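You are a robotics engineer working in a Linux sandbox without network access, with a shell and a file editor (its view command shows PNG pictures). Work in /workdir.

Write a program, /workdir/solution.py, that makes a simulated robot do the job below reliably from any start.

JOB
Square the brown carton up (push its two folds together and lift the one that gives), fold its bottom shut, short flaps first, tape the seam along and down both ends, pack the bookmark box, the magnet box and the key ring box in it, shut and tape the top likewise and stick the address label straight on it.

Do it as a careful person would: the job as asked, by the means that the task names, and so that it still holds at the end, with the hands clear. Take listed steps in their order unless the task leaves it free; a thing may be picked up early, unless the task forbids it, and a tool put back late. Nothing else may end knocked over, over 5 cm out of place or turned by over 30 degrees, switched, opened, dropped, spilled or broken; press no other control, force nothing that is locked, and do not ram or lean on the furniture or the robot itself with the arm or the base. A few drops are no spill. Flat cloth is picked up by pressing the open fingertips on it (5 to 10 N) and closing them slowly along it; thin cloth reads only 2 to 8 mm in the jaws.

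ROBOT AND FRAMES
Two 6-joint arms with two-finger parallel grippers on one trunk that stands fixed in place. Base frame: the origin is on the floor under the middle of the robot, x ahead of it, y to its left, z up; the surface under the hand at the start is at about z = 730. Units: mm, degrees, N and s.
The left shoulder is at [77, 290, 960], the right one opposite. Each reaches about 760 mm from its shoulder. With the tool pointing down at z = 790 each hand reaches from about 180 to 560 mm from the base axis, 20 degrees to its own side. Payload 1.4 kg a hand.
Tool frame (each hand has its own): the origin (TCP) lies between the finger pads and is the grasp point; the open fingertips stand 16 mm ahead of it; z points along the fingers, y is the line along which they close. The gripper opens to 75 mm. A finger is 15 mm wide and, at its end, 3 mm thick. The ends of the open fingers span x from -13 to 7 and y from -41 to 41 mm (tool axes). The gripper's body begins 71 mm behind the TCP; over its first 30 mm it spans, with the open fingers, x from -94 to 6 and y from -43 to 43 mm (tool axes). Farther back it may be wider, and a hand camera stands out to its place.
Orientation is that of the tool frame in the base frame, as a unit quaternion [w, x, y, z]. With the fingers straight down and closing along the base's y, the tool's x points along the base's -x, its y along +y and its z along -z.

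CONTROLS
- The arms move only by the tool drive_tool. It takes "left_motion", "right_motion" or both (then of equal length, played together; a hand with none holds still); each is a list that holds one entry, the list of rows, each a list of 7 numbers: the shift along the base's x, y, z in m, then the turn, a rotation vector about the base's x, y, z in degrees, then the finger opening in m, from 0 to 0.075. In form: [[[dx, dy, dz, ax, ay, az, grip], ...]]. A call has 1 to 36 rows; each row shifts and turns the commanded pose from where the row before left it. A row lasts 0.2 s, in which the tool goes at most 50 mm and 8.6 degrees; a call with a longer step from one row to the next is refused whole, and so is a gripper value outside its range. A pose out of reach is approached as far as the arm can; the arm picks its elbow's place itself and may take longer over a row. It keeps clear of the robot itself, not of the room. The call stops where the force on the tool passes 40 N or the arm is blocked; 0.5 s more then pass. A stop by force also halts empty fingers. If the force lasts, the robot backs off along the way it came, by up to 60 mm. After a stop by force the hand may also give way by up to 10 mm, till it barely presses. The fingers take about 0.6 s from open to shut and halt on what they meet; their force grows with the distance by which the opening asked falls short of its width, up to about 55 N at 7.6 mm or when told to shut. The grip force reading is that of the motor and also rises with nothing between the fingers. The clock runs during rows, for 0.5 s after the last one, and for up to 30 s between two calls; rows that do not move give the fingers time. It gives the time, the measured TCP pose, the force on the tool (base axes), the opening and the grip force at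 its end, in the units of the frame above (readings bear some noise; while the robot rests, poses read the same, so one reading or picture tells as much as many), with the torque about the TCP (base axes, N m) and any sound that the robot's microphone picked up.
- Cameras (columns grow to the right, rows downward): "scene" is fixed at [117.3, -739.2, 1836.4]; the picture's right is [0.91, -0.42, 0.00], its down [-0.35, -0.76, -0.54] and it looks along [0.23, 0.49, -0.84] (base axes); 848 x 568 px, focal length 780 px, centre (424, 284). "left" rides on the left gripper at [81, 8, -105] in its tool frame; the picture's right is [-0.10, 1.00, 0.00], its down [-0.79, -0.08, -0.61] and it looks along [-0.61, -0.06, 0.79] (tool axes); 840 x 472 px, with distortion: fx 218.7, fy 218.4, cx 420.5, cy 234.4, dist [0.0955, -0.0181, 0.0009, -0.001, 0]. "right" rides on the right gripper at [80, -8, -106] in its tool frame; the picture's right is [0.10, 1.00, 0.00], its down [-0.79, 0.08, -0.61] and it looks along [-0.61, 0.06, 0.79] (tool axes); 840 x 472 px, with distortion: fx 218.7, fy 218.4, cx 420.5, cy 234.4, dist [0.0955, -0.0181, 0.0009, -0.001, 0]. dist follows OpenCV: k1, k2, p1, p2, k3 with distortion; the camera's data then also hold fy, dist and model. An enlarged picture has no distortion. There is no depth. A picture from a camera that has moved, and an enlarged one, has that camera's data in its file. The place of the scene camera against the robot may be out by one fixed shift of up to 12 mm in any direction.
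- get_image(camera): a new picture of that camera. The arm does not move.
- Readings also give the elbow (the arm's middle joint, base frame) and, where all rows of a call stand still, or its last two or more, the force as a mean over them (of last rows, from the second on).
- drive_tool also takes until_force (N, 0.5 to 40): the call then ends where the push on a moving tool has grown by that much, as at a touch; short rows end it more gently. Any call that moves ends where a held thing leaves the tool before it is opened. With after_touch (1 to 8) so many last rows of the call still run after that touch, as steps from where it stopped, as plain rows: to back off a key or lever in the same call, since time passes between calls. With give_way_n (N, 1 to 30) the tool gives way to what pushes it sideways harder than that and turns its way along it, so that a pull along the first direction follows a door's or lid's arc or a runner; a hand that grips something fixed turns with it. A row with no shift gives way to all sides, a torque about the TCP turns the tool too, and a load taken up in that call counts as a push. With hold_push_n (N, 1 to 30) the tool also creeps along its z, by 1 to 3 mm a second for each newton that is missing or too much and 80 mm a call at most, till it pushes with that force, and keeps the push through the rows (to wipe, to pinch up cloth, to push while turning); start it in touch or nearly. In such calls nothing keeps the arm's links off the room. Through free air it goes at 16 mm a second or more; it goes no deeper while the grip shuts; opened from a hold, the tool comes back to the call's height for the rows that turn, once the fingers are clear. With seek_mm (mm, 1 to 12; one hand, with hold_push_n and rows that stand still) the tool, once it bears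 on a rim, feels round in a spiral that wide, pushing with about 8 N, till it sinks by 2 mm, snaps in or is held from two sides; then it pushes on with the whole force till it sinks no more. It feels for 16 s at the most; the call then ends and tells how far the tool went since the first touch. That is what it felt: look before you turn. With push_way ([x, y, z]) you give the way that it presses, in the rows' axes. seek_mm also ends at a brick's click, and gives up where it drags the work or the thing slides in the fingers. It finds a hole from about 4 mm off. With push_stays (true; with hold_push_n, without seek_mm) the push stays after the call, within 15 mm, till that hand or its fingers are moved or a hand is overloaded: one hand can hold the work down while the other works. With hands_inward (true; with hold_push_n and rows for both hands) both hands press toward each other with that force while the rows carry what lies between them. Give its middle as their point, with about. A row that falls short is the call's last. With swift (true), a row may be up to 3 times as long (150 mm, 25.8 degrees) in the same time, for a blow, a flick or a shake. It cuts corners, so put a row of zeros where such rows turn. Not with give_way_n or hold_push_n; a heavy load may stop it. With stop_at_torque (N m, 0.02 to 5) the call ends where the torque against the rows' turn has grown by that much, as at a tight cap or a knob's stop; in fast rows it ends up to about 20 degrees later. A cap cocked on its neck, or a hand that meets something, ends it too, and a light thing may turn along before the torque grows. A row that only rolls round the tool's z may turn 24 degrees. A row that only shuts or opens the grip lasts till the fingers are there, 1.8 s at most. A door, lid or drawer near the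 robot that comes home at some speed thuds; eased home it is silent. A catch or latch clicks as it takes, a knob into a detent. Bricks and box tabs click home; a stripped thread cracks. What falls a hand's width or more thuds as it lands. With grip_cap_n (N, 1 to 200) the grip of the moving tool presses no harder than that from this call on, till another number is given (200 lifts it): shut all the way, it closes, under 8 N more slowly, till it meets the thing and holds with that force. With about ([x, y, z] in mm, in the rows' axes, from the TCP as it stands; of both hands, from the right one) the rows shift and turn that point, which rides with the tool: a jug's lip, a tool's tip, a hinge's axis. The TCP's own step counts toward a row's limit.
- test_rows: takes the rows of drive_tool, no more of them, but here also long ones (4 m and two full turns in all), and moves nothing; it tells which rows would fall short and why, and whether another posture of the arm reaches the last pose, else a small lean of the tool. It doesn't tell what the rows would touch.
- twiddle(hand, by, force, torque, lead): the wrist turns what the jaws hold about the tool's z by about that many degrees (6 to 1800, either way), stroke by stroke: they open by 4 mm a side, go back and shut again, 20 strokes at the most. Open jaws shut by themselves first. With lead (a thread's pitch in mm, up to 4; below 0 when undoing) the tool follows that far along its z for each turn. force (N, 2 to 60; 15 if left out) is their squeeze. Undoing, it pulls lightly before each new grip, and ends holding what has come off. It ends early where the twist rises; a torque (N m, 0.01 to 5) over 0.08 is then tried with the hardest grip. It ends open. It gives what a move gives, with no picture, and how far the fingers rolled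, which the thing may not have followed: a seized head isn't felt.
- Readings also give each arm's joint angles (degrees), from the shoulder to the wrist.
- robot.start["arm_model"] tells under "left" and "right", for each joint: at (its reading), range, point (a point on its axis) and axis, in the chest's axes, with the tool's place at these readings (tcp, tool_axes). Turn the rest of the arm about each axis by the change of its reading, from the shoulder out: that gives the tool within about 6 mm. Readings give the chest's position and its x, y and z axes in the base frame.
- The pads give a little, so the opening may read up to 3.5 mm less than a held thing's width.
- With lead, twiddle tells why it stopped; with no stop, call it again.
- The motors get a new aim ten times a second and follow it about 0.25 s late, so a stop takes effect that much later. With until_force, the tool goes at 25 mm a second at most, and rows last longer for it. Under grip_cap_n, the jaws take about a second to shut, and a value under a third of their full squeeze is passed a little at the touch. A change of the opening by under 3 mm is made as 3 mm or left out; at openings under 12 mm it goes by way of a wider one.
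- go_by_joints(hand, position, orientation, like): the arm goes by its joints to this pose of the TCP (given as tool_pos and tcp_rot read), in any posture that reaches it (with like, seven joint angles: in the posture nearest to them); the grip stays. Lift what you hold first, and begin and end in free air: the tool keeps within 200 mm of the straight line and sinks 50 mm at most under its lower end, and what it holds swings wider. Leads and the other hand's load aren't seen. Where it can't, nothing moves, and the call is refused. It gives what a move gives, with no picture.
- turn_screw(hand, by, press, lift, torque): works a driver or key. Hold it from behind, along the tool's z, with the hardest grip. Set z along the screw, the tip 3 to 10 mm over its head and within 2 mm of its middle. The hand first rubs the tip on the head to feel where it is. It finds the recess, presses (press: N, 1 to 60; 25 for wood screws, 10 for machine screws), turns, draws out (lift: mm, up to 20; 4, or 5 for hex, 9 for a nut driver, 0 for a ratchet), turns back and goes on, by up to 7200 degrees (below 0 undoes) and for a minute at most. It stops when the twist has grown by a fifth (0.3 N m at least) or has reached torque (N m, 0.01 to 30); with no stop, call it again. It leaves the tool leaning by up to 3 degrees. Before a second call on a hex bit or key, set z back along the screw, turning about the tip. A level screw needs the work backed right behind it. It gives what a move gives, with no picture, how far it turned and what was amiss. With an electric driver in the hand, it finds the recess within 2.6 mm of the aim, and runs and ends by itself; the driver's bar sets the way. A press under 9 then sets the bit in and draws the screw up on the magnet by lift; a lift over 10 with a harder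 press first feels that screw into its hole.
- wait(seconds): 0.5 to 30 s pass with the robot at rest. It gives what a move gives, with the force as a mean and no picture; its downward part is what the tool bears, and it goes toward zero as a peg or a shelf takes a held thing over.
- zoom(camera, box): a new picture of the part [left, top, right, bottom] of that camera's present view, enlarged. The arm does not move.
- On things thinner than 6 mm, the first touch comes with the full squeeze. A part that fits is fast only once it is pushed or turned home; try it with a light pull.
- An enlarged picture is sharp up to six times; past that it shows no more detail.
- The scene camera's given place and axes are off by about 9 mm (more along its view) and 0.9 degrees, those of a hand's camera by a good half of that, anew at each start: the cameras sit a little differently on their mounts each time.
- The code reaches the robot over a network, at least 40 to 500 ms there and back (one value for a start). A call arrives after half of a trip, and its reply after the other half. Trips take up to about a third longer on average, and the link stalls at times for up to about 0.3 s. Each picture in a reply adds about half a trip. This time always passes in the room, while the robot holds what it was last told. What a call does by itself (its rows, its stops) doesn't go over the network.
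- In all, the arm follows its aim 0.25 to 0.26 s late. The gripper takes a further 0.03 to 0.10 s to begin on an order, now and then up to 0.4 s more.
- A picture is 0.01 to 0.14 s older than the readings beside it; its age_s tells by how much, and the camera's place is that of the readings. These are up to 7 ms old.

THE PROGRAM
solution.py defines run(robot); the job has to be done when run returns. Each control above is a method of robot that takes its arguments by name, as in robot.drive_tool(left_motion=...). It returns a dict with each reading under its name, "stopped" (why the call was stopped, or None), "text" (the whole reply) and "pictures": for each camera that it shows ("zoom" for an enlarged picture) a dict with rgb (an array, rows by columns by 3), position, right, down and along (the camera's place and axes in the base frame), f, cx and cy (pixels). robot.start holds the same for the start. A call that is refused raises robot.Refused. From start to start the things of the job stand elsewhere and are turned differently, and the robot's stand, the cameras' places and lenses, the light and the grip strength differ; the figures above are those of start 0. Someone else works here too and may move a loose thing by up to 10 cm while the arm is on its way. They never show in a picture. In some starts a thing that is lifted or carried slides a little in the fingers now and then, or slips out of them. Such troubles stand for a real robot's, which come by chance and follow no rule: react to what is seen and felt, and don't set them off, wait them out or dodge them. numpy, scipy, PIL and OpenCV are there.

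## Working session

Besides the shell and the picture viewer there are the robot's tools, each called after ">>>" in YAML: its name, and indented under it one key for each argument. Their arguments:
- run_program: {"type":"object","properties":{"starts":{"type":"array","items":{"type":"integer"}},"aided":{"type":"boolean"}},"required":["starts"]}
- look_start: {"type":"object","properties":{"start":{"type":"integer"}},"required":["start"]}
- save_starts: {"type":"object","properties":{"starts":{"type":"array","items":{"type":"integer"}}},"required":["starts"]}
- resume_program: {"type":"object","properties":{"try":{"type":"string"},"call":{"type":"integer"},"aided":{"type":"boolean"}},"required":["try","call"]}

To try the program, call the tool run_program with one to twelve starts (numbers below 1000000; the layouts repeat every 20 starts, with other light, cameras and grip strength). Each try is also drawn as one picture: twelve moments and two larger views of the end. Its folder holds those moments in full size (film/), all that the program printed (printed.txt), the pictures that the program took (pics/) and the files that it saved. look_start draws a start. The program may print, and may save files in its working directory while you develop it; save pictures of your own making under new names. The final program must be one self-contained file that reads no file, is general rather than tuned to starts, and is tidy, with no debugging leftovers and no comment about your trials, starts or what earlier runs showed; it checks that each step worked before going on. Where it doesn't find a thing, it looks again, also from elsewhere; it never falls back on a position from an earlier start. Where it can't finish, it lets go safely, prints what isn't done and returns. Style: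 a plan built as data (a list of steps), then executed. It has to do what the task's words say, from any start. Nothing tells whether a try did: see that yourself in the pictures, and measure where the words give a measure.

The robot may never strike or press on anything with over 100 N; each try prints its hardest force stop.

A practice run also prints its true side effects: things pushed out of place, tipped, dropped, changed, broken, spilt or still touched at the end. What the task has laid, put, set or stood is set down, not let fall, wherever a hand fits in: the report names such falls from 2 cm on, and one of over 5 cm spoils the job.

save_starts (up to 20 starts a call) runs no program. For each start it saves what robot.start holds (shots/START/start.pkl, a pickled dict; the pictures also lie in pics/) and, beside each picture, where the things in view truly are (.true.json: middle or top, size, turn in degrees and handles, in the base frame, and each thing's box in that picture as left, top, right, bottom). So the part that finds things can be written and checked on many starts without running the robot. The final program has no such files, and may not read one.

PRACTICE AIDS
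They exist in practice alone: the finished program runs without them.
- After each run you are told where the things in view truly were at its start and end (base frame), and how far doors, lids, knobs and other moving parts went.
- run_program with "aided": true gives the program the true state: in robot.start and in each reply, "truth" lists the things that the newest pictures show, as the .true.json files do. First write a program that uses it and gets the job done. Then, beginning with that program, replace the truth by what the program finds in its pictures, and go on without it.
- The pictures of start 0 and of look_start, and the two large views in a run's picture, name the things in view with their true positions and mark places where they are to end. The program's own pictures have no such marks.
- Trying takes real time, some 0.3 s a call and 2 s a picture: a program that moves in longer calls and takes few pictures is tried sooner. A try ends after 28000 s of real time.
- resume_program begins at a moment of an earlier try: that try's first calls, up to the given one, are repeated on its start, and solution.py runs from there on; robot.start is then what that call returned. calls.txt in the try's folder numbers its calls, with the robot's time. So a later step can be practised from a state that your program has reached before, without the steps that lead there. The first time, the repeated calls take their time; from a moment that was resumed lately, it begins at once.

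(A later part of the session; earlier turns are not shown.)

```bash
cd /workdir; ls; wc -l fin/*.py dev/*.py | tail -80; cat fin/a_geometry.py
```

```text
__pycache__
dev
fin
pics
runs
shots
solution.py
start0
w
    42 dev/ba3.py
    11 dev/ba4.py
    16 dev/c1.py
    60 dev/c10.py
    29 dev/c11.py
    23 dev/c2.py
    71 dev/c3.py
    21 dev/c4.py
    34 dev/c5.py
    50 dev/c6.py
    40 dev/c7.py
    40 dev/c8.py
    29 dev/c9.py
    12 dev/cam.py
    16 dev/g1.py
    13 dev/g10.py
    15 dev/g11.py
    19 dev/g12.py
    17 dev/g13.py
     7 dev/g14.py
    14 dev/g15.py
    55 dev/g16.py
    10 dev/g2.py
    17 dev/g3.py
     5 dev/g4.py
    12 dev/g5.py
    24 dev/g6.py
    20 dev/g7.py
    17 dev/g8.py
    26 dev/g9.py
    13 dev/h1.py
     4 dev/hdr.py
    59 dev/hook.py
    16 dev/k1.py
    13 dev/k2.py
    19 dev/k3.py
    34 dev/k4.py
    22 dev/k5.py
    58 dev/kin.py
    32 dev/lay.py
   110 dev/lib.py
    21 dev/mont.py
    31 dev/off.py
    24 dev/s1.py
    30 dev/t1.py
    18 dev/t10.py
     5 dev/t11.py
    15 dev/t12.py
    19 dev/t13.py
     8 dev/t14.py
    11 dev/t15.py
     4 dev/t16.py
     3 dev/t17.py
     4 dev/t18.py
    12 dev/t19.py
    16 dev/t2.py
     3 dev/t20.py
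     5 dev/t21.py
     8 dev/t22.py
     4 dev/t23.py
    14 dev/t24.py
    11 dev/t25.py
     9 dev/t26.py
     3 dev/t27.py
    13 dev/t28.py
     5 dev/t29.py
    20 dev/t3.py
     4 dev/t30.py
    12 dev/t31.py
    10 dev/t32.py
    11 dev/t33.py
    18 dev/t34.py
    28 dev/t4.py
    12 dev/t5.py
    20 dev/t6.py
    29 dev/t7.py
    32 dev/t8.py
     4 dev/t9.py
    11 dev/u.py
  3099 total
"""Makes up a flat carton, packs three boxes in it, tapes it shut and labels it.

The arms first calibrate themselves from what their cameras see. After that every
place is a true place in the base frame (mm, degrees, N), found with the hand cameras.
"""
import itertools
import math
import re
from collections import namedtuple
from dataclasses import dataclass, field, replace
from functools import cached_property

import cv2
import numpy as np
from scipy import sparse
from scipy.spatial.distance import cdist
from scipy.spatial.transform import Rotation

LEFT, RIGHT = "left", "right"
HANDS = (LEFT, RIGHT)
SIDE = {LEFT: 1, RIGHT: -1}
OTHER = {LEFT: RIGHT, RIGHT: LEFT}
TABLE_Z = 730.0


class Trouble(Exception):
    """A step did not go as it should."""


# ---------------------------------------------------------------- geometry

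def vec(*values):
    return np.array(values, float)


UP = vec(0, 0, 1)


def norm(v):
    return float(np.linalg.norm(v))


def unit(v):
    v = np.asarray(v, float)
    return v / np.linalg.norm(v, axis=-1, keepdims=True)


def cos_sin(angle):
    return math.cos(math.radians(angle)), math.sin(math.radians(angle))


def rx(angle):
    c, s = cos_sin(angle)
    return np.array([[1, 0, 0], [0, c, -s], [0, s, c]])


def ry(angle):
    c, s = cos_sin(angle)
    return np.array([[c, 0, s], [0, 1, 0], [-s, 0, c]])


def rz(angle):
    c, s = cos_sin(angle)
    return np.array([[c, -s, 0], [s, c, 0], [0, 0, 1]])


def spin(turn):
    """The rotation matrix of a rotation vector."""
    return cv2.Rodrigues(np.radians(np.asarray(turn, float)))[0]


def turn_of(rotation):
    """The rotation vector of a rotation matrix."""
    return np.degrees(Rotation.from_matrix(rotation).as_rotvec())


def heading(v):
    return math.degrees(math.atan2(v[1], v[0]))


def wrap(angle, about=0.0, period=360.0):
    """The equivalent angle that lies nearest to `about`."""
    return about + (angle - about + period / 2) % period - period / 2


def axes(z, x):
    """The frame with this z whose x is nearest to the one given."""
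    z = unit(z)
    x = unit(x - z * np.dot(x, z))
    return np.column_stack([x, np.cross(z, x), z])


def leaning(toward, tilt=0.0, roll=0.0):
    """Fingers down, their tips leaning toward a heading; at roll 0 the camera trails."""
    return rz(toward) @ ry(180 - tilt) @ rz(roll)


def sideways(toward, dip, camera_side):
    """Fingers along a heading and dipping, one above the other; +1 has the camera on their left."""
    return leaning(toward, 90 - dip, 90 * camera_side)


def at_height(point, z):
    return vec(point[0], point[1], z)


Block = namedtuple("Block", "centre rotation half")


def block(centre, rotation, half):
    return Block(np.asarray(centre, float), np.asarray(rotation, float), np.asarray(half, float))


def spanning(low, high):
    low, high = vec(*low), vec(*high)
    return block((low + high) / 2, np.eye(3), (high - low) / 2)


def stacked(blocks):
    return Block(*map(np.array, zip(*blocks)))


def gaps(points, solids):
    """Signed distances from stacked blocks (rows) to points (columns)."""
    d = np.abs((points - solids.centre[:, None]) @ solids.rotation) - solids.half[:, None]
    return np.sqrt((np.maximum(d, 0) ** 2).sum(-1)) + np.minimum(d.max(-1), 0)


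def best(options, score, enough=math.inf):
    """The best option and its score; score(option, floor) may give up below the floor."""
    winner, floor = None, -math.inf
    for option in options:
        value = score(option, floor)
        if value > floor:
            winner, floor = option, value
            if floor >= enough:
                break
    return winner, floor


# ---------------------------------------------------------------- kinematics

SHOULDER = {LEFT: vec(60, 300, 960), RIGHT: vec(60, -300, 960)}
LIMITS = np.array([[-148, 173], [-88, 118], [2, 175], [-88, 88], [2, 178], [-118, 118]], float)
STIFFNESS = vec(300, 300, 280, 17, 15, 12)  # N m per radian, of the motors
TIP = vec(3, 0, 16)  # the end of the shut fingers, in the tool frame
Chain = namedtuple("Chain", "axes points frames tcp rotation")


def chain(hand, q):
    """Joint axes, points on them, link frames and the tool's pose."""
    s = -SIDE[hand]
    f1 = rz(s * q[0])
    f2 = f1 @ ry(q[1])
    f3 = f2 @ ry(q[2] - 90)
    f4 = f3 @ ry(q[3])
    f5 = f4 @ rz(s * (90 - q[4]))
    f6 = f5 @ rx(s * q[5])
    p2 = SHOULDER[hand] + 20 * f1[:, 0]
    p3 = p2 + 264 * f2[:, 2]
    p4 = p3 + 245 * f3[:, 0] + 60 * f3[:, 2]
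    p5 = p4 + 74 * f4[:, 0]
    rotation = f6[:, ::-1] * [-1, 1, 1]
    return Chain(np.array([s * UP, f1[:, 1], f1[:, 1], f1[:, 1], -s * f4[:, 2], s * f5[:, 0]]),
                 np.array([SHOULDER[hand], p2, p3, p4, p5, p5]), (f1, f2, f3, f4, f5),
                 p5 + rotation @ (44, 0, 166.3), rotation)


def forward(hand, q):
    return chain(hand, q)[3:]


def inverse(hand, tcp, rotation):
    """Joint angles for a pose (None out of reach) and their least margin to a limit."""
    s = -SIDE[hand]
    wrist = tcp - rotation @ (44, 0, 166.3) - SHOULDER[hand]
    swing = heading(wrist)
    wrist, z = rz(-swing) @ wrist, rz(-swing) @ rotation[:, 2]
    pitch = math.degrees(math.atan2(-z[2], z[0]))
    yaw = math.degrees(math.asin(min(1.0, max(-1.0, z[1]))))
    c, si = cos_sin(pitch)
    out, high = wrist[0] - 20 - 74 * c, wrist[2] + 74 * si
    upper, fore, span = 264, math.hypot(245, 60), math.hypot(out, high)
    c = (span ** 2 - upper ** 2 - fore ** 2) / (2 * upper * fore)
    if abs(c) > 1:
        return None, -10 - abs(span - upper - fore) / 3
    bend = math.acos(c)
    q2 = math.degrees(math.atan2(out, high) - math.atan2(fore * math.sin(bend), upper + fore * c))
    q3 = math.degrees(bend + math.atan2(60, 245))
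    rest = (rz(swing) @ ry(pitch) @ rz(yaw)).T @ rotation[:, 1]
    q = vec(s * swing, q2, q3, wrap(pitch - q2 - q3 + 90), 90 - s * yaw, s * heading(rest[1:]))
    return q, min((q - LIMITS[:, 0]).min(), (LIMITS[:, 1] - q).min(), math.degrees(bend))


def joint_torques(links, point, force, joints=6):
    """What a force at a point of the arm does to the joints before it (N m)."""
    x, y, z = force
    torque = (links.axes * ((point - links.points) @ np.array([[0, -z, y], [z, 0, -x], [-y, x, 0]]))).sum(1) / 1000
    torque[joints:] = 0
    return torque


def weight_torques(hand, q):
    links = chain(hand, q)
    p = links.points
    parts = ((13, (p[1] + p[2]) / 2, 2), (9, (p[2] + p[3]) / 2, 3), (4.5, (p[3] + p[4]) / 2, 4),
             (4, p[4], 5), (7, links.tcp + links.rotation @ (-36, 0, -95), 6))
    return sum(joint_torques(links, point, -weight * UP, joints) for weight, point, joints in parts)


@dataclass
class ArmModel:
    """How an arm and its camera truly lie, against what is read."""
    hand: str
    mount_at: np.ndarray
    mount_axes: np.ndarray
    offsets: np.ndarray = field(default_factory=lambda: np.zeros(6))
    flex: np.ndarray = field(default_factory=lambda: vec(0, 0.035, 0.03, 0.27, 0.5, 0.1))

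    def error(self, q):
        return self.offsets + self.flex * weight_torques(self.hand, q)

    def camera(self, q_read):
        tcp, rotation = forward(self.hand, q_read + self.error(q_read))
        return tcp + rotation @ self.mount_at, rotation @ self.mount_axes
```

```bash
cd /workdir; cat fin/b_rig.py
```

```text
# ---------------------------------------------------------------- the arms

NO_PUSH = vec(0, 0, 0)
FINGER = np.array([[x, 1.5 + (16 - z) * 0.13, z, 1.5 + (16 - z) * 0.13] for z in (14, 7, -2, -13, -27, -44, -63)
                   for x in np.linspace(4, -11 - (16 - z) * 0.9, 3 + (16 - z) // 20)])
GRIPPER = np.array([[x, y, -86, 17] for x in (-80, -56, -32, -8) for y in (-29, 0, 29)]
                   + [[-2, y, -68, 12] for y in (-24, 0, 24)]
                   + [[-44, 0, -122, 34], [0, 0, -118, 14], [30, 0, -118, 14], [58, 0, -116, 14]], float)
REACH_PER_DEGREE = vec(9, 9, 6, 4.5, 3.2, 2.2)
ROBOT_BODY = [spanning((-140, -410, 843), (140, 410, 893)), spanning((-80, -45, 890), (10, 45, 1900))]


@dataclass(frozen=True)
class Aim:
    """Where a hand is to be, and with what force it is to push there at a point of the tool."""
    tcp: np.ndarray
    rotation: np.ndarray
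    grip: float
    push: np.ndarray = field(default_factory=NO_PUSH.copy)
    at: np.ndarray = field(default_factory=TIP.copy)

    @property
    def point(self):
        return self.tcp + self.rotation @ self.at

    def moved(self, shift):
        return replace(self, tcp=self.tcp + shift, push=NO_PUSH)

    def up(self, height):
        return self.moved(height * UP)

    def back(self, length):
        return self.moved(-length * self.rotation[:, 2])

    def gripping(self, grip):
        return replace(self, grip=grip)

    def pushing(self, force):
        return replace(self, push=np.asarray(force, float))

    def toward(self, other, share):
        def mix(a, b):
            return a + (b - a) * share
        rotation = spin(turn_of(other.rotation @ self.rotation.T) * share) @ self.rotation
        return Aim(mix(self.tcp, other.tcp), rotation, other.grip, mix(self.push, other.push), mix(self.at, other.at))


def tip_at(point, rotation, grip=0.0, at=TIP):
    return Aim(point - rotation @ at, rotation, grip, at=at)


def balls(hand, links, grip, held=None):
    """The bulk of an arm, as rows of x, y, z and radius."""
    finger = FINGER + (0, grip / 2, 0, 0)
    tool = [finger, finger * (1, -1, 1, 1), GRIPPER, [[84, 8 * SIDE[hand], -110, 22]]]
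    tool = np.vstack(tool if held is None else tool + [held])
    tool[:, :3] = tool[:, :3] @ links.rotation.T + links.tcp
    _, shoulder, elbow, forearm_end, wrist, _ = links.points
    along, motor = links.frames[2][:, 0], links.frames[3][:, 2]
    arm = [(*wrist, 35), (*(wrist + 56 * motor), 38), (*((wrist + forearm_end) / 2 + 20 * motor), 32), (*elbow, 58)]
    arm += [(*(forearm_end - d * along), 38 if d in (0, 240) else 34) for d in range(0, 241, 40)]
    arm += [(*(shoulder + (elbow - shoulder) * share), 42) for share in (0, 0.2, 0.4, 0.6, 0.8)]
    return np.vstack([tool, arm])


class Arm:
    """One arm: its model, what it was last told, and what it holds."""

    def __init__(self, hand, start):
        picture = start["pictures"][hand]
        self.hand, self.reading = hand, start
        tcp, rotation = self.sent = self.read_pose()
        facing = axes(np.array(picture["along"]), np.array(picture["right"]))
        self.model = ArmModel(hand, rotation.T @ (picture["position"] - tcp), rotation.T @ facing)
        self.trim = np.zeros(6)
        self.held = self.load = None
        self.aim = Aim(*self.pose(), 75.0)

    def read(self, name):
        return self.reading[f"{self.hand}_{name}"]

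    def read_pose(self):
        w, x, y, z = self.read("tcp_rot")
        return vec(*self.read("tool_pos")), Rotation.from_quat([x, y, z, w]).as_matrix()

    def read_joints(self):
        return vec(*self.read("joint angles"))[[0, 1, 3, 4, 5, 6]]

    def joints(self):
        q = self.read_joints()
        return q + self.model.error(q)

    def pose(self):
        return forward(self.hand, self.joints())

    def here(self):
        """The aim that asks for nothing but the present pose."""
        return Aim(*self.pose(), self.aim.grip, at=self.aim.at)

    def gap(self):
        return self.read("finger_gap")

    def bulk(self, q=None, grip=None):
        links = chain(self.hand, self.joints() if q is None else q)
        return balls(self.hand, links, self.gap() if grip is None else grip, self.held)

    def solve(self, aim):
        """True joint angles for an aim, and how many degrees they stay off the limits."""
        q, margin = inverse(self.hand, aim.tcp, aim.rotation)
        if q is None:
            return None, margin
        q_read = q - self.model.offsets
        return q, min((q_read - LIMITS[:, 0]).min(), (LIMITS[:, 1] - q_read).min(), q[2] - 18)

    def give(self, q, aim):
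        """How far the joints yield to the load and the push (degrees)."""
        links = chain(self.hand, q)
        torque = joint_torques(links, aim.point, aim.push)
        if self.load is not None:
            weight, point = self.load
            torque += joint_torques(links, aim.tcp + aim.rotation @ point, weight * UP)
        return torque * (np.degrees(1 / STIFFNESS) + self.model.flex)

    def command(self, aim):
        """The pose to ask for, so that the hand truly gets to the aim."""
        q, margin = self.solve(aim)
        if margin < -4:
            raise Trouble(f"the {self.hand} hand can't reach {aim.tcp.round()}")
        return forward(self.hand, q - self.model.error(q) + self.trim + self.give(q, aim))


class Rig:
    """Moves the arms in true coordinates, round the things that stand in the room."""

    def __init__(self, robot):
        self.robot = robot
        self.arms = {hand: Arm(hand, robot.start) for hand in HANDS}
        self.things = {}
        self.heard = []
        self.random = np.random.default_rng(0)

    def __getitem__(self, hand):
        return self.arms[hand]

    def solids(self, *without, extra=()):
        standing = [b for name, thing in self.things.items() if name not in without for b in thing.blocks()]
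        return stacked(ROBOT_BODY + standing + list(extra))

    def take_reading(self, reply):
        for arm in self.arms.values():
            arm.reading = {name: value for name, value in reply.items() if name.startswith(arm.hand + "_")}
        self.heard += re.findall(r"[a-z]+", " ".join(re.findall(r"heard: (.*)", reply["text"])))

    # -- straight moves

    def send(self, tracks, **options):
        """Plays equally long lists of aims. Gives the reason for a stop, if any."""
        poses = {hand: [self[hand].sent] + [self[hand].command(aim) for aim in track] for hand, track in tracks.items()}
        count = len(next(iter(tracks.values())))
        plan = []
        for i in range(count):
            ends = {hand: (Aim(*poses[hand][i], 0), Aim(*poses[hand][i + 1], tracks[hand][i].grip)) for hand in tracks}
            parts = max(rows_between(a, b, 49, 8.5) for a, b in ends.values())
            plan += [(i, {hand: a.toward(b, (k + 1) / parts) for hand, (a, b) in ends.items()}) for k in range(parts)]
        for first in range(0, len(plan), 36):
            batch = plan[first:first + 36]
            lines = {hand: [Aim(*self[hand].sent, 0)] + [row[hand] for _, row in batch] for hand in tracks}
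            motions = {f"{hand}_motion": [[row_of(a, b) for a, b in zip(line, line[1:])]]
                       for hand, line in lines.items()}
            reply = self.robot.drive_tool(**motions, **options)
            self.take_reading(reply)
            stop = reply["stopped"] or next((line for line in reply["text"].splitlines() if "out of reach" in line), None)
            for hand, line in lines.items():
                self.book(self[hand], line, tracks[hand][batch[-1][0]], stop)
            if stop:
                return stop
        return None

    @staticmethod
    def book(arm, line, aim, stop):
        """Notes where a call has left the commanded pose."""
        if not stop:
            arm.sent, arm.aim = (line[-1].tcp, line[-1].rotation), aim
            return
        arm.sent = arm.read_pose()
        if "on the row's line" in stop:
            spots = [a.toward(b, share) for a, b in zip(line, line[1:]) for share in np.linspace(0, 1, 11)]
            nearest = min(spots, key=lambda spot: norm(spot.tcp - arm.sent[0]))
            arm.sent = nearest.tcp, nearest.rotation
        arm.aim = aim
        arm.aim = arm.here()

    def move(self, *steps, speed=25, turn=7, touch=None, loose=False, **options):
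        """Goes straight through the steps, each a dict of aims by hand; speed and turn are per row.

        With touch (N) it ends at a touch and tells whether there was one. With loose, it goes on
        when something that lay between the fingers leaves them.
        """
        latest = {hand: self[hand].aim for step in steps for hand in step}
        tracks = {hand: [] for hand in latest}
        for step in steps:
            goal = {**latest, **step}
            count = max(rows_between(latest[hand], goal[hand], speed, turn) for hand in goal)
            for hand in goal:
                tracks[hand] += [latest[hand].toward(goal[hand], (i + 1) / count) for i in range(count)]
            latest = goal
        if touch:
            options["until_force"] = touch
        stop = self.send(tracks, **options)
        while stop and loose and "left the tool" in stop:
            done = int(np.argmin(sum(cdist([self[hand].aim.tcp], [aim.tcp for aim in track])[0]
                                     for hand, track in tracks.items())))
            done = min(done + 1, len(next(iter(tracks.values()))) - 1)
            tracks = {hand: track[done:] for hand, track in tracks.items()}
            stop = self.send(tracks, **options)
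        if stop and not (touch and "as much as was asked" in stop):
            raise Trouble(stop.split(";")[0])
        return bool(stop)

    def grip(self, hands, opening, force=200):
        """Opens or shuts the fingers where they are."""
        step = {hand: self[hand].aim.gripping(opening) for hand in hands}
        self.move(step, loose=True, grip_cap_n=force)

    def settle(self, *hands):
        """Makes up for friction in the joints, until the hands are at their aims."""
        for _ in range(2):
            off = [hand for hand in hands if rows_between(self[hand].here(), self[hand].aim, 1.2, 0.7) > 1]
            if not off:
                return
            for hand in off:
                arm = self[hand]
                arm.trim = arm.trim + 0.85 * (arm.solve(arm.aim)[0] - arm.joints())
            self.move({hand: self[hand].aim for hand in off})

    def feel_down(self, hand, depth, force=4):
        """Lowers the hand to a touch and gives the aim there."""
        if not self.move({hand: self[hand].aim.up(-depth)}, speed=4, touch=force):
            raise Trouble(f"the {hand} hand found nothing under it")
        return self[hand].aim

    # -- moves through free air

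    def clearance(self, hand, q, grip, solids, other=None):
        own = self[hand].bulk(q, grip)
        least = (gaps(own[:-5, :3], solids) - own[:-5, 3]).min()
        if other is not None:
            least = min(least, (cdist(own[:, :3], other[:, :3]) - own[:, 3:] - other[:, 3]).min())
        return least

    def ease(self, hand, aims, solids, other=None, floor=-math.inf):
        """The least margin along some aims, in mm to anything; a degree to a joint's limit counts as 3."""
        least, solved = math.inf, []
        for aim in aims:
            q, margin = self[hand].solve(aim)
            least = min(least, 3 * margin if margin > 0 else margin - 200)
            if least <= floor or q is None:
                return least
            solved.append((q, aim.grip))
        for q, grip in solved:
            least = min(least, self.clearance(hand, q, grip, solids, other))
            if least <= floor:
                break
        return least

    def route(self, hand, goal, solids, other, room=28.0):
        """Joint angles of a way to the goal that keeps clear of everything, or None."""
        arm = self[hand]
        low, high = LIMITS.T + arm.model.offsets + [[1], [-1]]
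        first, (last, margin) = np.clip(arm.joints(), low, high), arm.solve(goal)
        if margin < -1:
            return None
        grip = max(goal.grip, arm.gap())
        ends = [(q, self.clearance(hand, q, grip, solids, other) - 3) for q in (first, last)]

        def free(a, b):
            count = math.ceil(span(a, b) / 18)
            for i in self.random.permutation(count):
                q = a + (b - a) * (i + 1) / count
                needed = min(room, *(least + 0.08 * span(q, end) for end, least in ends))
                if self.clearance(hand, q, grip, solids, other) < needed:
                    return False
            return True

        def sample(spread):
            q = first + (last - first) * self.random.random() + spread * (self.random.normal(size=6) * 20 - (0, 12, 0, 0, 0, 0))
            return np.clip(q, np.maximum(low, (-95, -60, 25, -88, 2, -118)), np.minimum(high, (100, 90, 165, 88, 178, 118)))

        return connect(first, last, free, sample)

    def travel(self, goals, without=(), speed=42):
        """Takes the hands to their goals through free air, one after the other."""
        solids = self.solids(*without)
        for order in itertools.permutations(goals):
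            bulks, routes = {hand: self[hand].bulk() for hand in HANDS}, {}
            for hand in order:
                routes[hand] = self.route(hand, goals[hand], solids, bulks[OTHER[hand]])
                if routes[hand] is None:
                    break
                bulks[hand] = self[hand].bulk(routes[hand][-1], goals[hand].grip)
            else:
                for hand, route in routes.items():
                    self.follow(hand, route, goals[hand], speed)
                return
        raise Trouble(f"no free way for the {' and '.join(goals)} hand")

    def follow(self, hand, route, goal, speed):
        arm, track = self[hand], []
        for a, b in zip(route, route[1:]):
            spots = [Aim(*forward(hand, a + (b - a) * share), goal.grip) for share in np.linspace(0, 1, 9)]
            count = math.ceil(sum(max(norm(u.tcp - v.tcp) / speed, norm(turn_of(u.rotation @ v.rotation.T)) * 5.4 / speed)
                                  for u, v in zip(spots, spots[1:])) + 1e-6)
            track += [Aim(*forward(hand, a + (b - a) * (i + 1) / count), goal.grip) for i in range(count)]
            track.append(track[-1])
        track[-1] = goal
        arm.trim = np.zeros(6)
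        stop = self.send({hand: track})
        if stop:
            raise Trouble(stop.split(";")[0])
        if arm.load is None and rows_between(Aim(*arm.sent, 0), Aim(*arm.read_pose(), 0), 3, 1.5) > 1:
            arm.sent = arm.read_pose()
            self.move({hand: goal})


def rows_between(a, b, speed, turn):
    angle = norm(turn_of(b.rotation @ a.rotation.T))
    return max(1, math.ceil(max(norm(b.tcp - a.tcp) / speed, angle / turn) - 1e-6))


def row_of(a, b):
    return [*((b.tcp - a.tcp) / 1000).tolist(), *turn_of(b.rotation @ a.rotation.T).tolist(), float(b.grip) / 1000]


def span(a, b):
    """Roughly how far an arm sweeps between two sets of joint angles (mm)."""
    return norm((a - b) * REACH_PER_DEGREE)


def connect(first, last, free, sample, tries=500):
    """Grows a tree of free moves from each end until they meet, then cuts the corners."""
    if free(first, last):
        return [first, last]
    trees = [[first]], [[last]]

    def nearest(tree, q):
        return min(tree, key=lambda branch: span(branch[-1], q))

    for attempt in range(tries):
        side, q = attempt % 2, sample(min(2.0, 0.4 + attempt / 100))
        branch = nearest(trees[side], q)
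        q = branch[-1] + (q - branch[-1]) * min(1, (120 if attempt % 4 > 1 else 400) / max(span(q, branch[-1]), 1))
        if not free(branch[-1], q):
            continue
        trees[side].append(branch + [q])
        rest = nearest(trees[1 - side], q)
        if free(q, rest[-1]):
            way = branch + [q] + rest[::-1]
            way, short, i = way[::-1] if side else way, [first], 0
            while i < len(way) - 1:
                i = next(j for j in range(len(way) - 1, i, -1) if j == i + 1 or free(way[i], way[j]))
                short.append(way[i])
            return short
    return None
```

```bash
cd /workdir; cat fin/c_sight.py; cat /tmp/look_part.py
```

```text
# ---------------------------------------------------------------- the hand cameras

def edge_strength(slope_x, slope_y, cos, sin):
    """From 0 to 1: how clearly the colour changes in one direction, and in that alone."""
    across = np.linalg.norm(slope_x * cos + slope_y * sin, axis=-1)
    along = np.linalg.norm(slope_y * cos - slope_x * sin, axis=-1)
    change = np.maximum(across - along, 0)
    return change / (change + 0.025)


class View:
    """A hand camera's picture, with the arms as they stood."""

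    def __init__(self, rig, hand):
        picture = rig.robot.get_image(camera=hand)["pictures"][hand]
        self.hand, self.rgb = hand, picture["rgb"]
        self.focal, self.middle = vec(picture["f"], picture["fy"]), vec(picture["cx"], picture["cy"])
        self.distortion = vec(*picture["dist"])
        self.stance = {h: (rig[h].read_joints(), rig[h].gap(), rig[h].held) for h in HANDS}
        self.place(rig)

    def place(self, rig):
        """Works out where the camera was, and how far each of its rays gets before it meets an arm."""
        self.centre, self.rotation = rig[self.hand].model.camera(self.stance[self.hand][0])
        bulk = np.vstack([balls(h, chain(h, q + rig[h].model.error(q)), gap, held)
                          for h, (q, gap, held) in self.stance.items()])
        local, radius = (bulk[:, :3] - self.centre) @ self.rotation, bulk[:, 3]
        distance = np.linalg.norm(local, axis=1)
        keep = (distance > 2.6 * radius) & (distance > 60)
        local, radius, distance = local[keep], radius[keep] + 4, distance[keep]
        height, width = self.rgb.shape[:2]
        grid = np.stack(np.meshgrid(np.arange(2, width, 4), np.arange(2, height, 4)), -1)
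        hit = self.rays(grid).astype("f4") @ unit(local).T.astype("f4") > np.sqrt(1 - (radius / distance) ** 2)
        order = np.argsort(distance)
        self.free_range = np.where(hit.any(-1), distance[order][hit[..., order].argmax(-1)], np.inf)

    @cached_property
    def colours(self):
        """Logarithms of brightness, of red over green and of green over blue."""
        red, green, blue = cv2.split(np.log(self.rgb.astype("f4") + 8))
        return cv2.merge([cv2.GaussianBlur(layer, (0, 0), blur)
                          for layer, blur in (((red + green + blue) / 3, 0.9), (red - green, 1.4), (green - blue, 1.4))])

    @cached_property
    def slopes(self):
        layers = self.colours * np.float32((1, 2.5, 1.5))
        return cv2.Sobel(layers, -1, 1, 0, scale=1 / 8), cv2.Sobel(layers, -1, 0, 1, scale=1 / 8)

    @cached_property
    def edge_maps(self):
        """At half size, for each of eight directions: how much of an edge lies near each pixel."""
        spread = cv2.getStructuringElement(cv2.MORPH_ELLIPSE, (7, 7))
        maps = (cv2.dilate(edge_strength(*self.slopes, *cos_sin(22.5 * k)), spread) for k in range(8))
        return np.array([cv2.GaussianBlur(image, (0, 0), 2)[::2, ::2] for image in maps])

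    def rays(self, pixels):
        """Directions in the camera's own frame."""
        lens = np.array([[self.focal[0], 0, self.middle[0]], [0, self.focal[1], self.middle[1]], [0, 0, 1]])
        flat = cv2.undistortPointsIter(pixels.reshape(-1, 1, 2).astype("f4"), lens, self.distortion, None, None,
                                       (cv2.TERM_CRITERIA_COUNT, 20, 0)).reshape(pixels.shape)
        return unit(np.concatenate([flat, np.ones(pixels.shape[:-1] + (1,))], -1))

    def pixels(self, points):
        local = (points - self.centre) @ self.rotation
        depth = np.maximum(local[..., 2], 1e-3)
        x, y = local[..., 0] / depth, local[..., 1] / depth
        k1, k2, p1, p2, _ = self.distortion
        r2 = np.minimum(x * x + y * y, 4.5)
        gain = 1 + k1 * r2 + k2 * r2 * r2
        bent = (x * gain + 2 * p1 * x * y + p2 * (r2 + 2 * x * x), y * gain + p1 * (r2 + 2 * y * y) + 2 * p2 * x * y)
        return np.stack(bent, -1) * self.focal + self.middle

    def shows(self, points, pixels=None):
        """Which points are in the picture, with no arm before them."""
        pixels = self.pixels(points) if pixels is None else pixels
        size = self.rgb.shape[1::-1]
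        inside = ((pixels > 4) & (pixels < np.subtract(size, 5))).all(-1)
        cell = np.where(inside[..., None], pixels / 4, 0).astype(int)
        return inside & (self.free_range[cell[..., 1], cell[..., 0]] > np.linalg.norm(points - self.centre, axis=-1))

    def sample(self, image, points):
        """An image of this view at a grid of points, and where that is valid."""
        pixels = self.pixels(points).astype("f4")
        values = cv2.remap(image, pixels[..., 0], pixels[..., 1], cv2.INTER_CUBIC, borderMode=cv2.BORDER_REPLICATE)
        return values, self.shows(points, pixels)


Sheet = namedtuple("Sheet", "origin across down size")
Sheet.__doc__ = "A plane seen as an image: the place of its first pixel, a pixel's two steps, width and height."


def sheet_points(sheet, pixels=None):
    if pixels is None:
        pixels = np.stack(np.meshgrid(*(np.arange(n, dtype="f4") for n in sheet.size)), -1)
    return sheet.origin + pixels[..., :1] * sheet.across + pixels[..., 1:] * sheet.down


def from_above(z, step=1.0, far=850, near=120, left=420, right=-760):
    return Sheet(vec(far, left, z), vec(0, -step, 0), vec(-step, 0, 0),
                 (int((left - right) / step), int((far - near) / step)))


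# ---------------------------------------------------------------- calibration

LEAFLET_NORMAL = ry(30)[:, 0]
CALIBRATION_SHEETS = (from_above(TABLE_Z), Sheet(vec(640, 250, TABLE_Z) + 380 * ry(30)[:, 2], vec(0, -1, 0),
                                                 -ry(30)[:, 2], (900, 440)))
# Spreads of: joint offsets, the camera's shift and turn on its mount, the links' flex.
MODEL_SPREAD = vec(2.5, 1, 1, 2.5, 2.5, 2.5, 7, 3, 7, 0.5, 0.5, 0.5, 0.01, 0.03, 0.03, 0.2, 0.2, 0.15)
POSE_SPREAD = vec(0.5, 0.5, 0.5, 0.1, 0.1, 0.1)
LEAFLET_SPREAD = vec(0.5, 0.1, 300)
Marks = namedtuple("Marks", "places looks rays")
Matches = namedtuple("Matches", "first second on_leaflet first_ray second_ray")


def landmarks(view, sheet):
    """Features of a view, described as they look on a plane, so that all views of it agree."""
    points = sheet_points(sheet)
    grey, valid = view.sample(cv2.cvtColor(view.rgb, cv2.COLOR_RGB2GRAY), points)
    normal = np.cross(sheet.across, sheet.down)
    valid &= abs(np.dot(sheet.origin - view.centre, normal)) > 0.3 * np.linalg.norm(points - view.centre, axis=-1)
    light = np.log(grey.astype("f4") + 8)
    image = np.clip(128 + 130 * (light - cv2.GaussianBlur(light, (0, 0), 25)), 0, 255).astype("u1")
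    sift = cv2.SIFT_create(contrastThreshold=0.02)
    found = {k.pt: k for k in sift.detect(image, cv2.erode(valid.astype("u1"), np.ones((9, 9)))) if 2.4 < k.size < 24}
    found = sorted(found.values(), key=lambda k: -k.response)[:900]
    if len(found) < 8:
        return None
    found, looks = sift.compute(image, [cv2.KeyPoint(*k.pt, k.size, 0, k.response, k.octave) for k in found])
    places = np.array([k.pt for k in found]) - 0.25
    rays = unit((sheet_points(sheet, places) - view.centre) @ view.rotation)
    return Marks(places, np.sqrt(looks / (looks.sum(1, keepdims=True) + 1e-6)), rays)


def pair_up(a, b, coplanar):
    likeness = a.looks @ b.looks.T
    i, j = np.arange(len(likeness)), likeness.argmax(1)
    closest, mutual = likeness[i, j], likeness.argmax(0)[j] == i
    likeness[i, j] = 0
    good = mutual & (1 - closest < 0.72 * (1 - likeness.max(1))) & (np.linalg.norm(a.places - b.places[j], axis=1) < 160)
    i, j = i[good], j[good]
    if coplanar and len(i) >= 12:
        good = cv2.findHomography(a.places[i], b.places[j], cv2.RANSAC, 2.0)[1].ravel() > 0
        i, j = i[good], j[good]
    return (i, j) if len(i) >= (12 if coplanar else 8) else (i[:0], j[:0])


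def match_views(views):
    found = []
    for on_leaflet, sheet in enumerate(CALIBRATION_SHEETS):
        marks = [(k, m) for k, m in enumerate(landmarks(view, sheet) for view in views) if m is not None]
        for (first, a), (second, b) in itertools.combinations(marks, 2):
            i, j = pair_up(a, b, on_leaflet)
            found.append((*(np.full(len(i), value) for value in (first, second, on_leaflet)), a.rays[i], b.rays[j]))
    if sum(len(entry[0]) for entry in found) < 500:
        raise Trouble("the cameras see too little to calibrate the arms")
    return Matches(*map(np.concatenate, zip(*found)))


def leaflet_plane(values):
    normal = unit(LEAFLET_NORMAL + (0, values[0], values[1]))
    return normal, np.dot(normal, vec(640 + values[2], -200, TABLE_Z))


def mismatch(matches, first, second, leaflet):
    """For each match: how far its rays miss each other, and the leaflet's plane (pixels)."""
    a = np.einsum("nij,nj->ni", first[1][matches.first], matches.first_ray)
    b = np.einsum("nij,nj->ni", second[1][matches.second], matches.second_ray)
    start, end = first[0][matches.first], second[0][matches.second]
    across_a, across_b = np.cross(end - start, a), np.cross(end - start, b)
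    apart = (across_a * b).sum(1) / np.sqrt(((across_a ** 2).sum(1) + (across_b ** 2).sum(1)) / 2 + 1e-9)
    normal, offset = leaflet_plane(leaflet)
    spot = start + a * ((offset - start @ normal) / np.maximum(a @ normal, 0.05))[:, None]
    off_plane = ((unit(spot - end) - b) * unit(np.cross(across_b, b) + 1e-9)).sum(1) * matches.on_leaflet
    return 218 * np.stack([apart, off_plane], 1)


def adjusted(model, change):
    return replace(model, offsets=model.offsets + change[:6], mount_at=model.mount_at + change[6:9],
                   mount_axes=model.mount_axes @ spin(change[9:12]), flex=model.flex + change[12:])


def nudged(cameras, change):
    change = np.broadcast_to(change, (len(cameras[0]), 6))
    return cameras[0] + change[:, :3], Rotation.from_rotvec(np.radians(change[:, 3:])).as_matrix() @ cameras[1]


def calibrate(rig, views):
    """Fits both arms' models so that all views agree. Gives points on the leaflet's face."""
    matches, count = match_views(views), len(views)
    nominal = {hand: rig[hand].model for hand in HANDS}
    weights = 1 / np.concatenate([MODEL_SPREAD, MODEL_SPREAD, np.tile(POSE_SPREAD, count), LEAFLET_SPREAD]) ** 2
    values = np.zeros(len(weights))
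    columns = np.column_stack([matches.first[:, None] * 6 + range(6), matches.second[:, None] * 6 + range(6),
                               np.tile(6 * count + np.arange(3), (len(matches.first), 1))])
    columns = np.repeat(columns, 2, 0).ravel()
    rows = np.repeat(np.arange(2 * len(matches.first)), 15)

    def cameras_for(changes):
        models = {hand: adjusted(nominal[hand], change) for hand, change in zip(HANDS, changes.reshape(2, 18))}
        return tuple(map(np.array, zip(*(models[v.hand].camera(v.stance[v.hand][0]) for v in views))))

    for round_, scale in enumerate((30, 20, 14, 10, 10, 6, 6, 4, 3, 2, 2, 1.5, 1.5, 1, 1, 0.7, 0.7, 0.5, 0.5, 0.5)):
        plain, leaflet = cameras_for(values[:36]), values[-3:]
        if round_ % 4 == 0:
            effects = [np.column_stack([at - plain[0], turn_of(facing @ plain[1].transpose(0, 2, 1))]).ravel() / 0.01
                       for at, facing in (cameras_for(values[:36] + step) for step in 0.01 * np.eye(36))]
            link = np.hstack([np.vstack([np.array(effects).T, np.zeros((3, 36))]), np.eye(6 * count + 3)])
        cameras = nudged(plain, values[36:-3].reshape(-1, 6))
        miss, steps = mismatch(matches, cameras, cameras, leaflet), 1e-4 * np.eye(6)
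        slopes = [mismatch(matches, nudged(cameras, step), cameras, leaflet) for step in steps]
        slopes += [mismatch(matches, cameras, nudged(cameras, step), leaflet) for step in steps]
        slopes += [mismatch(matches, cameras, cameras, leaflet + step) for step in steps[:3, :3]]
        trust = 1 / (1 + (miss[:, 0] / scale) ** 2)
        trust = np.column_stack([trust, trust * (round_ > 2) / (1 + (miss[:, 1] / scale / (5 if round_ < 8 else 1)) ** 2)])
        trust /= max(0.7, scale / 3)
        slopes = (np.stack(slopes, -1) - miss[..., None]) / 1e-4 * trust[..., None]
        slopes = sparse.csr_matrix((slopes.ravel(), (rows, columns)), shape=(miss.size, len(link)))
        normal = link.T @ (slopes.T @ slopes).toarray() @ link + np.diag(weights)
        values -= np.linalg.solve(normal, link.T @ (slopes.T @ (miss * trust).ravel()) + weights * values)
    agreeing = (np.abs(miss) < 1).all(1)
    between_arms = np.array([view.hand == LEFT for view in views])
    between_arms = between_arms[matches.first] != between_arms[matches.second]
    if agreeing.mean() < 0.5 or (agreeing & between_arms).sum() < 100:
        raise Trouble("the cameras' views don't agree")
    for hand, change in zip(HANDS, values[:36].reshape(2, 18)):
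        rig[hand].model = adjusted(nominal[hand], change)
        rig[hand].aim = rig[hand].here()
    for view in views:
        view.place(rig)
    chosen = agreeing & (matches.on_leaflet > 0)
    start = cameras[0][matches.first[chosen]]
    rays = np.einsum("nij,nj->ni", cameras[1][matches.first[chosen]], matches.first_ray[chosen])
    normal, offset = leaflet_plane(values[-3:])
    return start + rays * ((offset - start @ normal) / (rays @ normal))[:, None]
# ---------------------------------------------------------------- looking at things

CLEAR_SIGHT = ry(-9)[:, 2]  # in the tool frame: the middle of what the camera sees past the fingers


def eye_poses(arm, eye, target, rolls=(0, -30, 30, -60, 60, -90, 90)):
    """Aims that put the camera at the eye, with the target in plain sight."""
    sight = unit(target - eye)
    behind = SHOULDER[arm.hand] - eye + (0, 0, -150)
    for roll in rolls:
        rotation = axes(sight, behind) @ rz(roll) @ ry(9)
        yield Aim(eye - rotation @ arm.model.mount_at, rotation, 75.0)


def viewpoint(rig, hand, target, eye, other=None):
    """A safe aim for looking at the target from about the eye."""
    solids = rig.solids()
    other = rig[OTHER[hand]].bulk() if other is None else other
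    shifts = sorted(itertools.product((0, -50, 50, -100, -160), (0, -60, 60, -130, 130), (0, -50, 50, 100)), key=norm)
    options = (aim for shift in shifts for aim in eye_poses(rig[hand], eye + shift, target))
    aim, ease = best(options, lambda option, floor: rig.ease(hand, [option], solids, other, floor), 25)
    if ease < 8:
        raise Trouble(f"the {hand} hand can't look at {target.round()}")
    return aim
```

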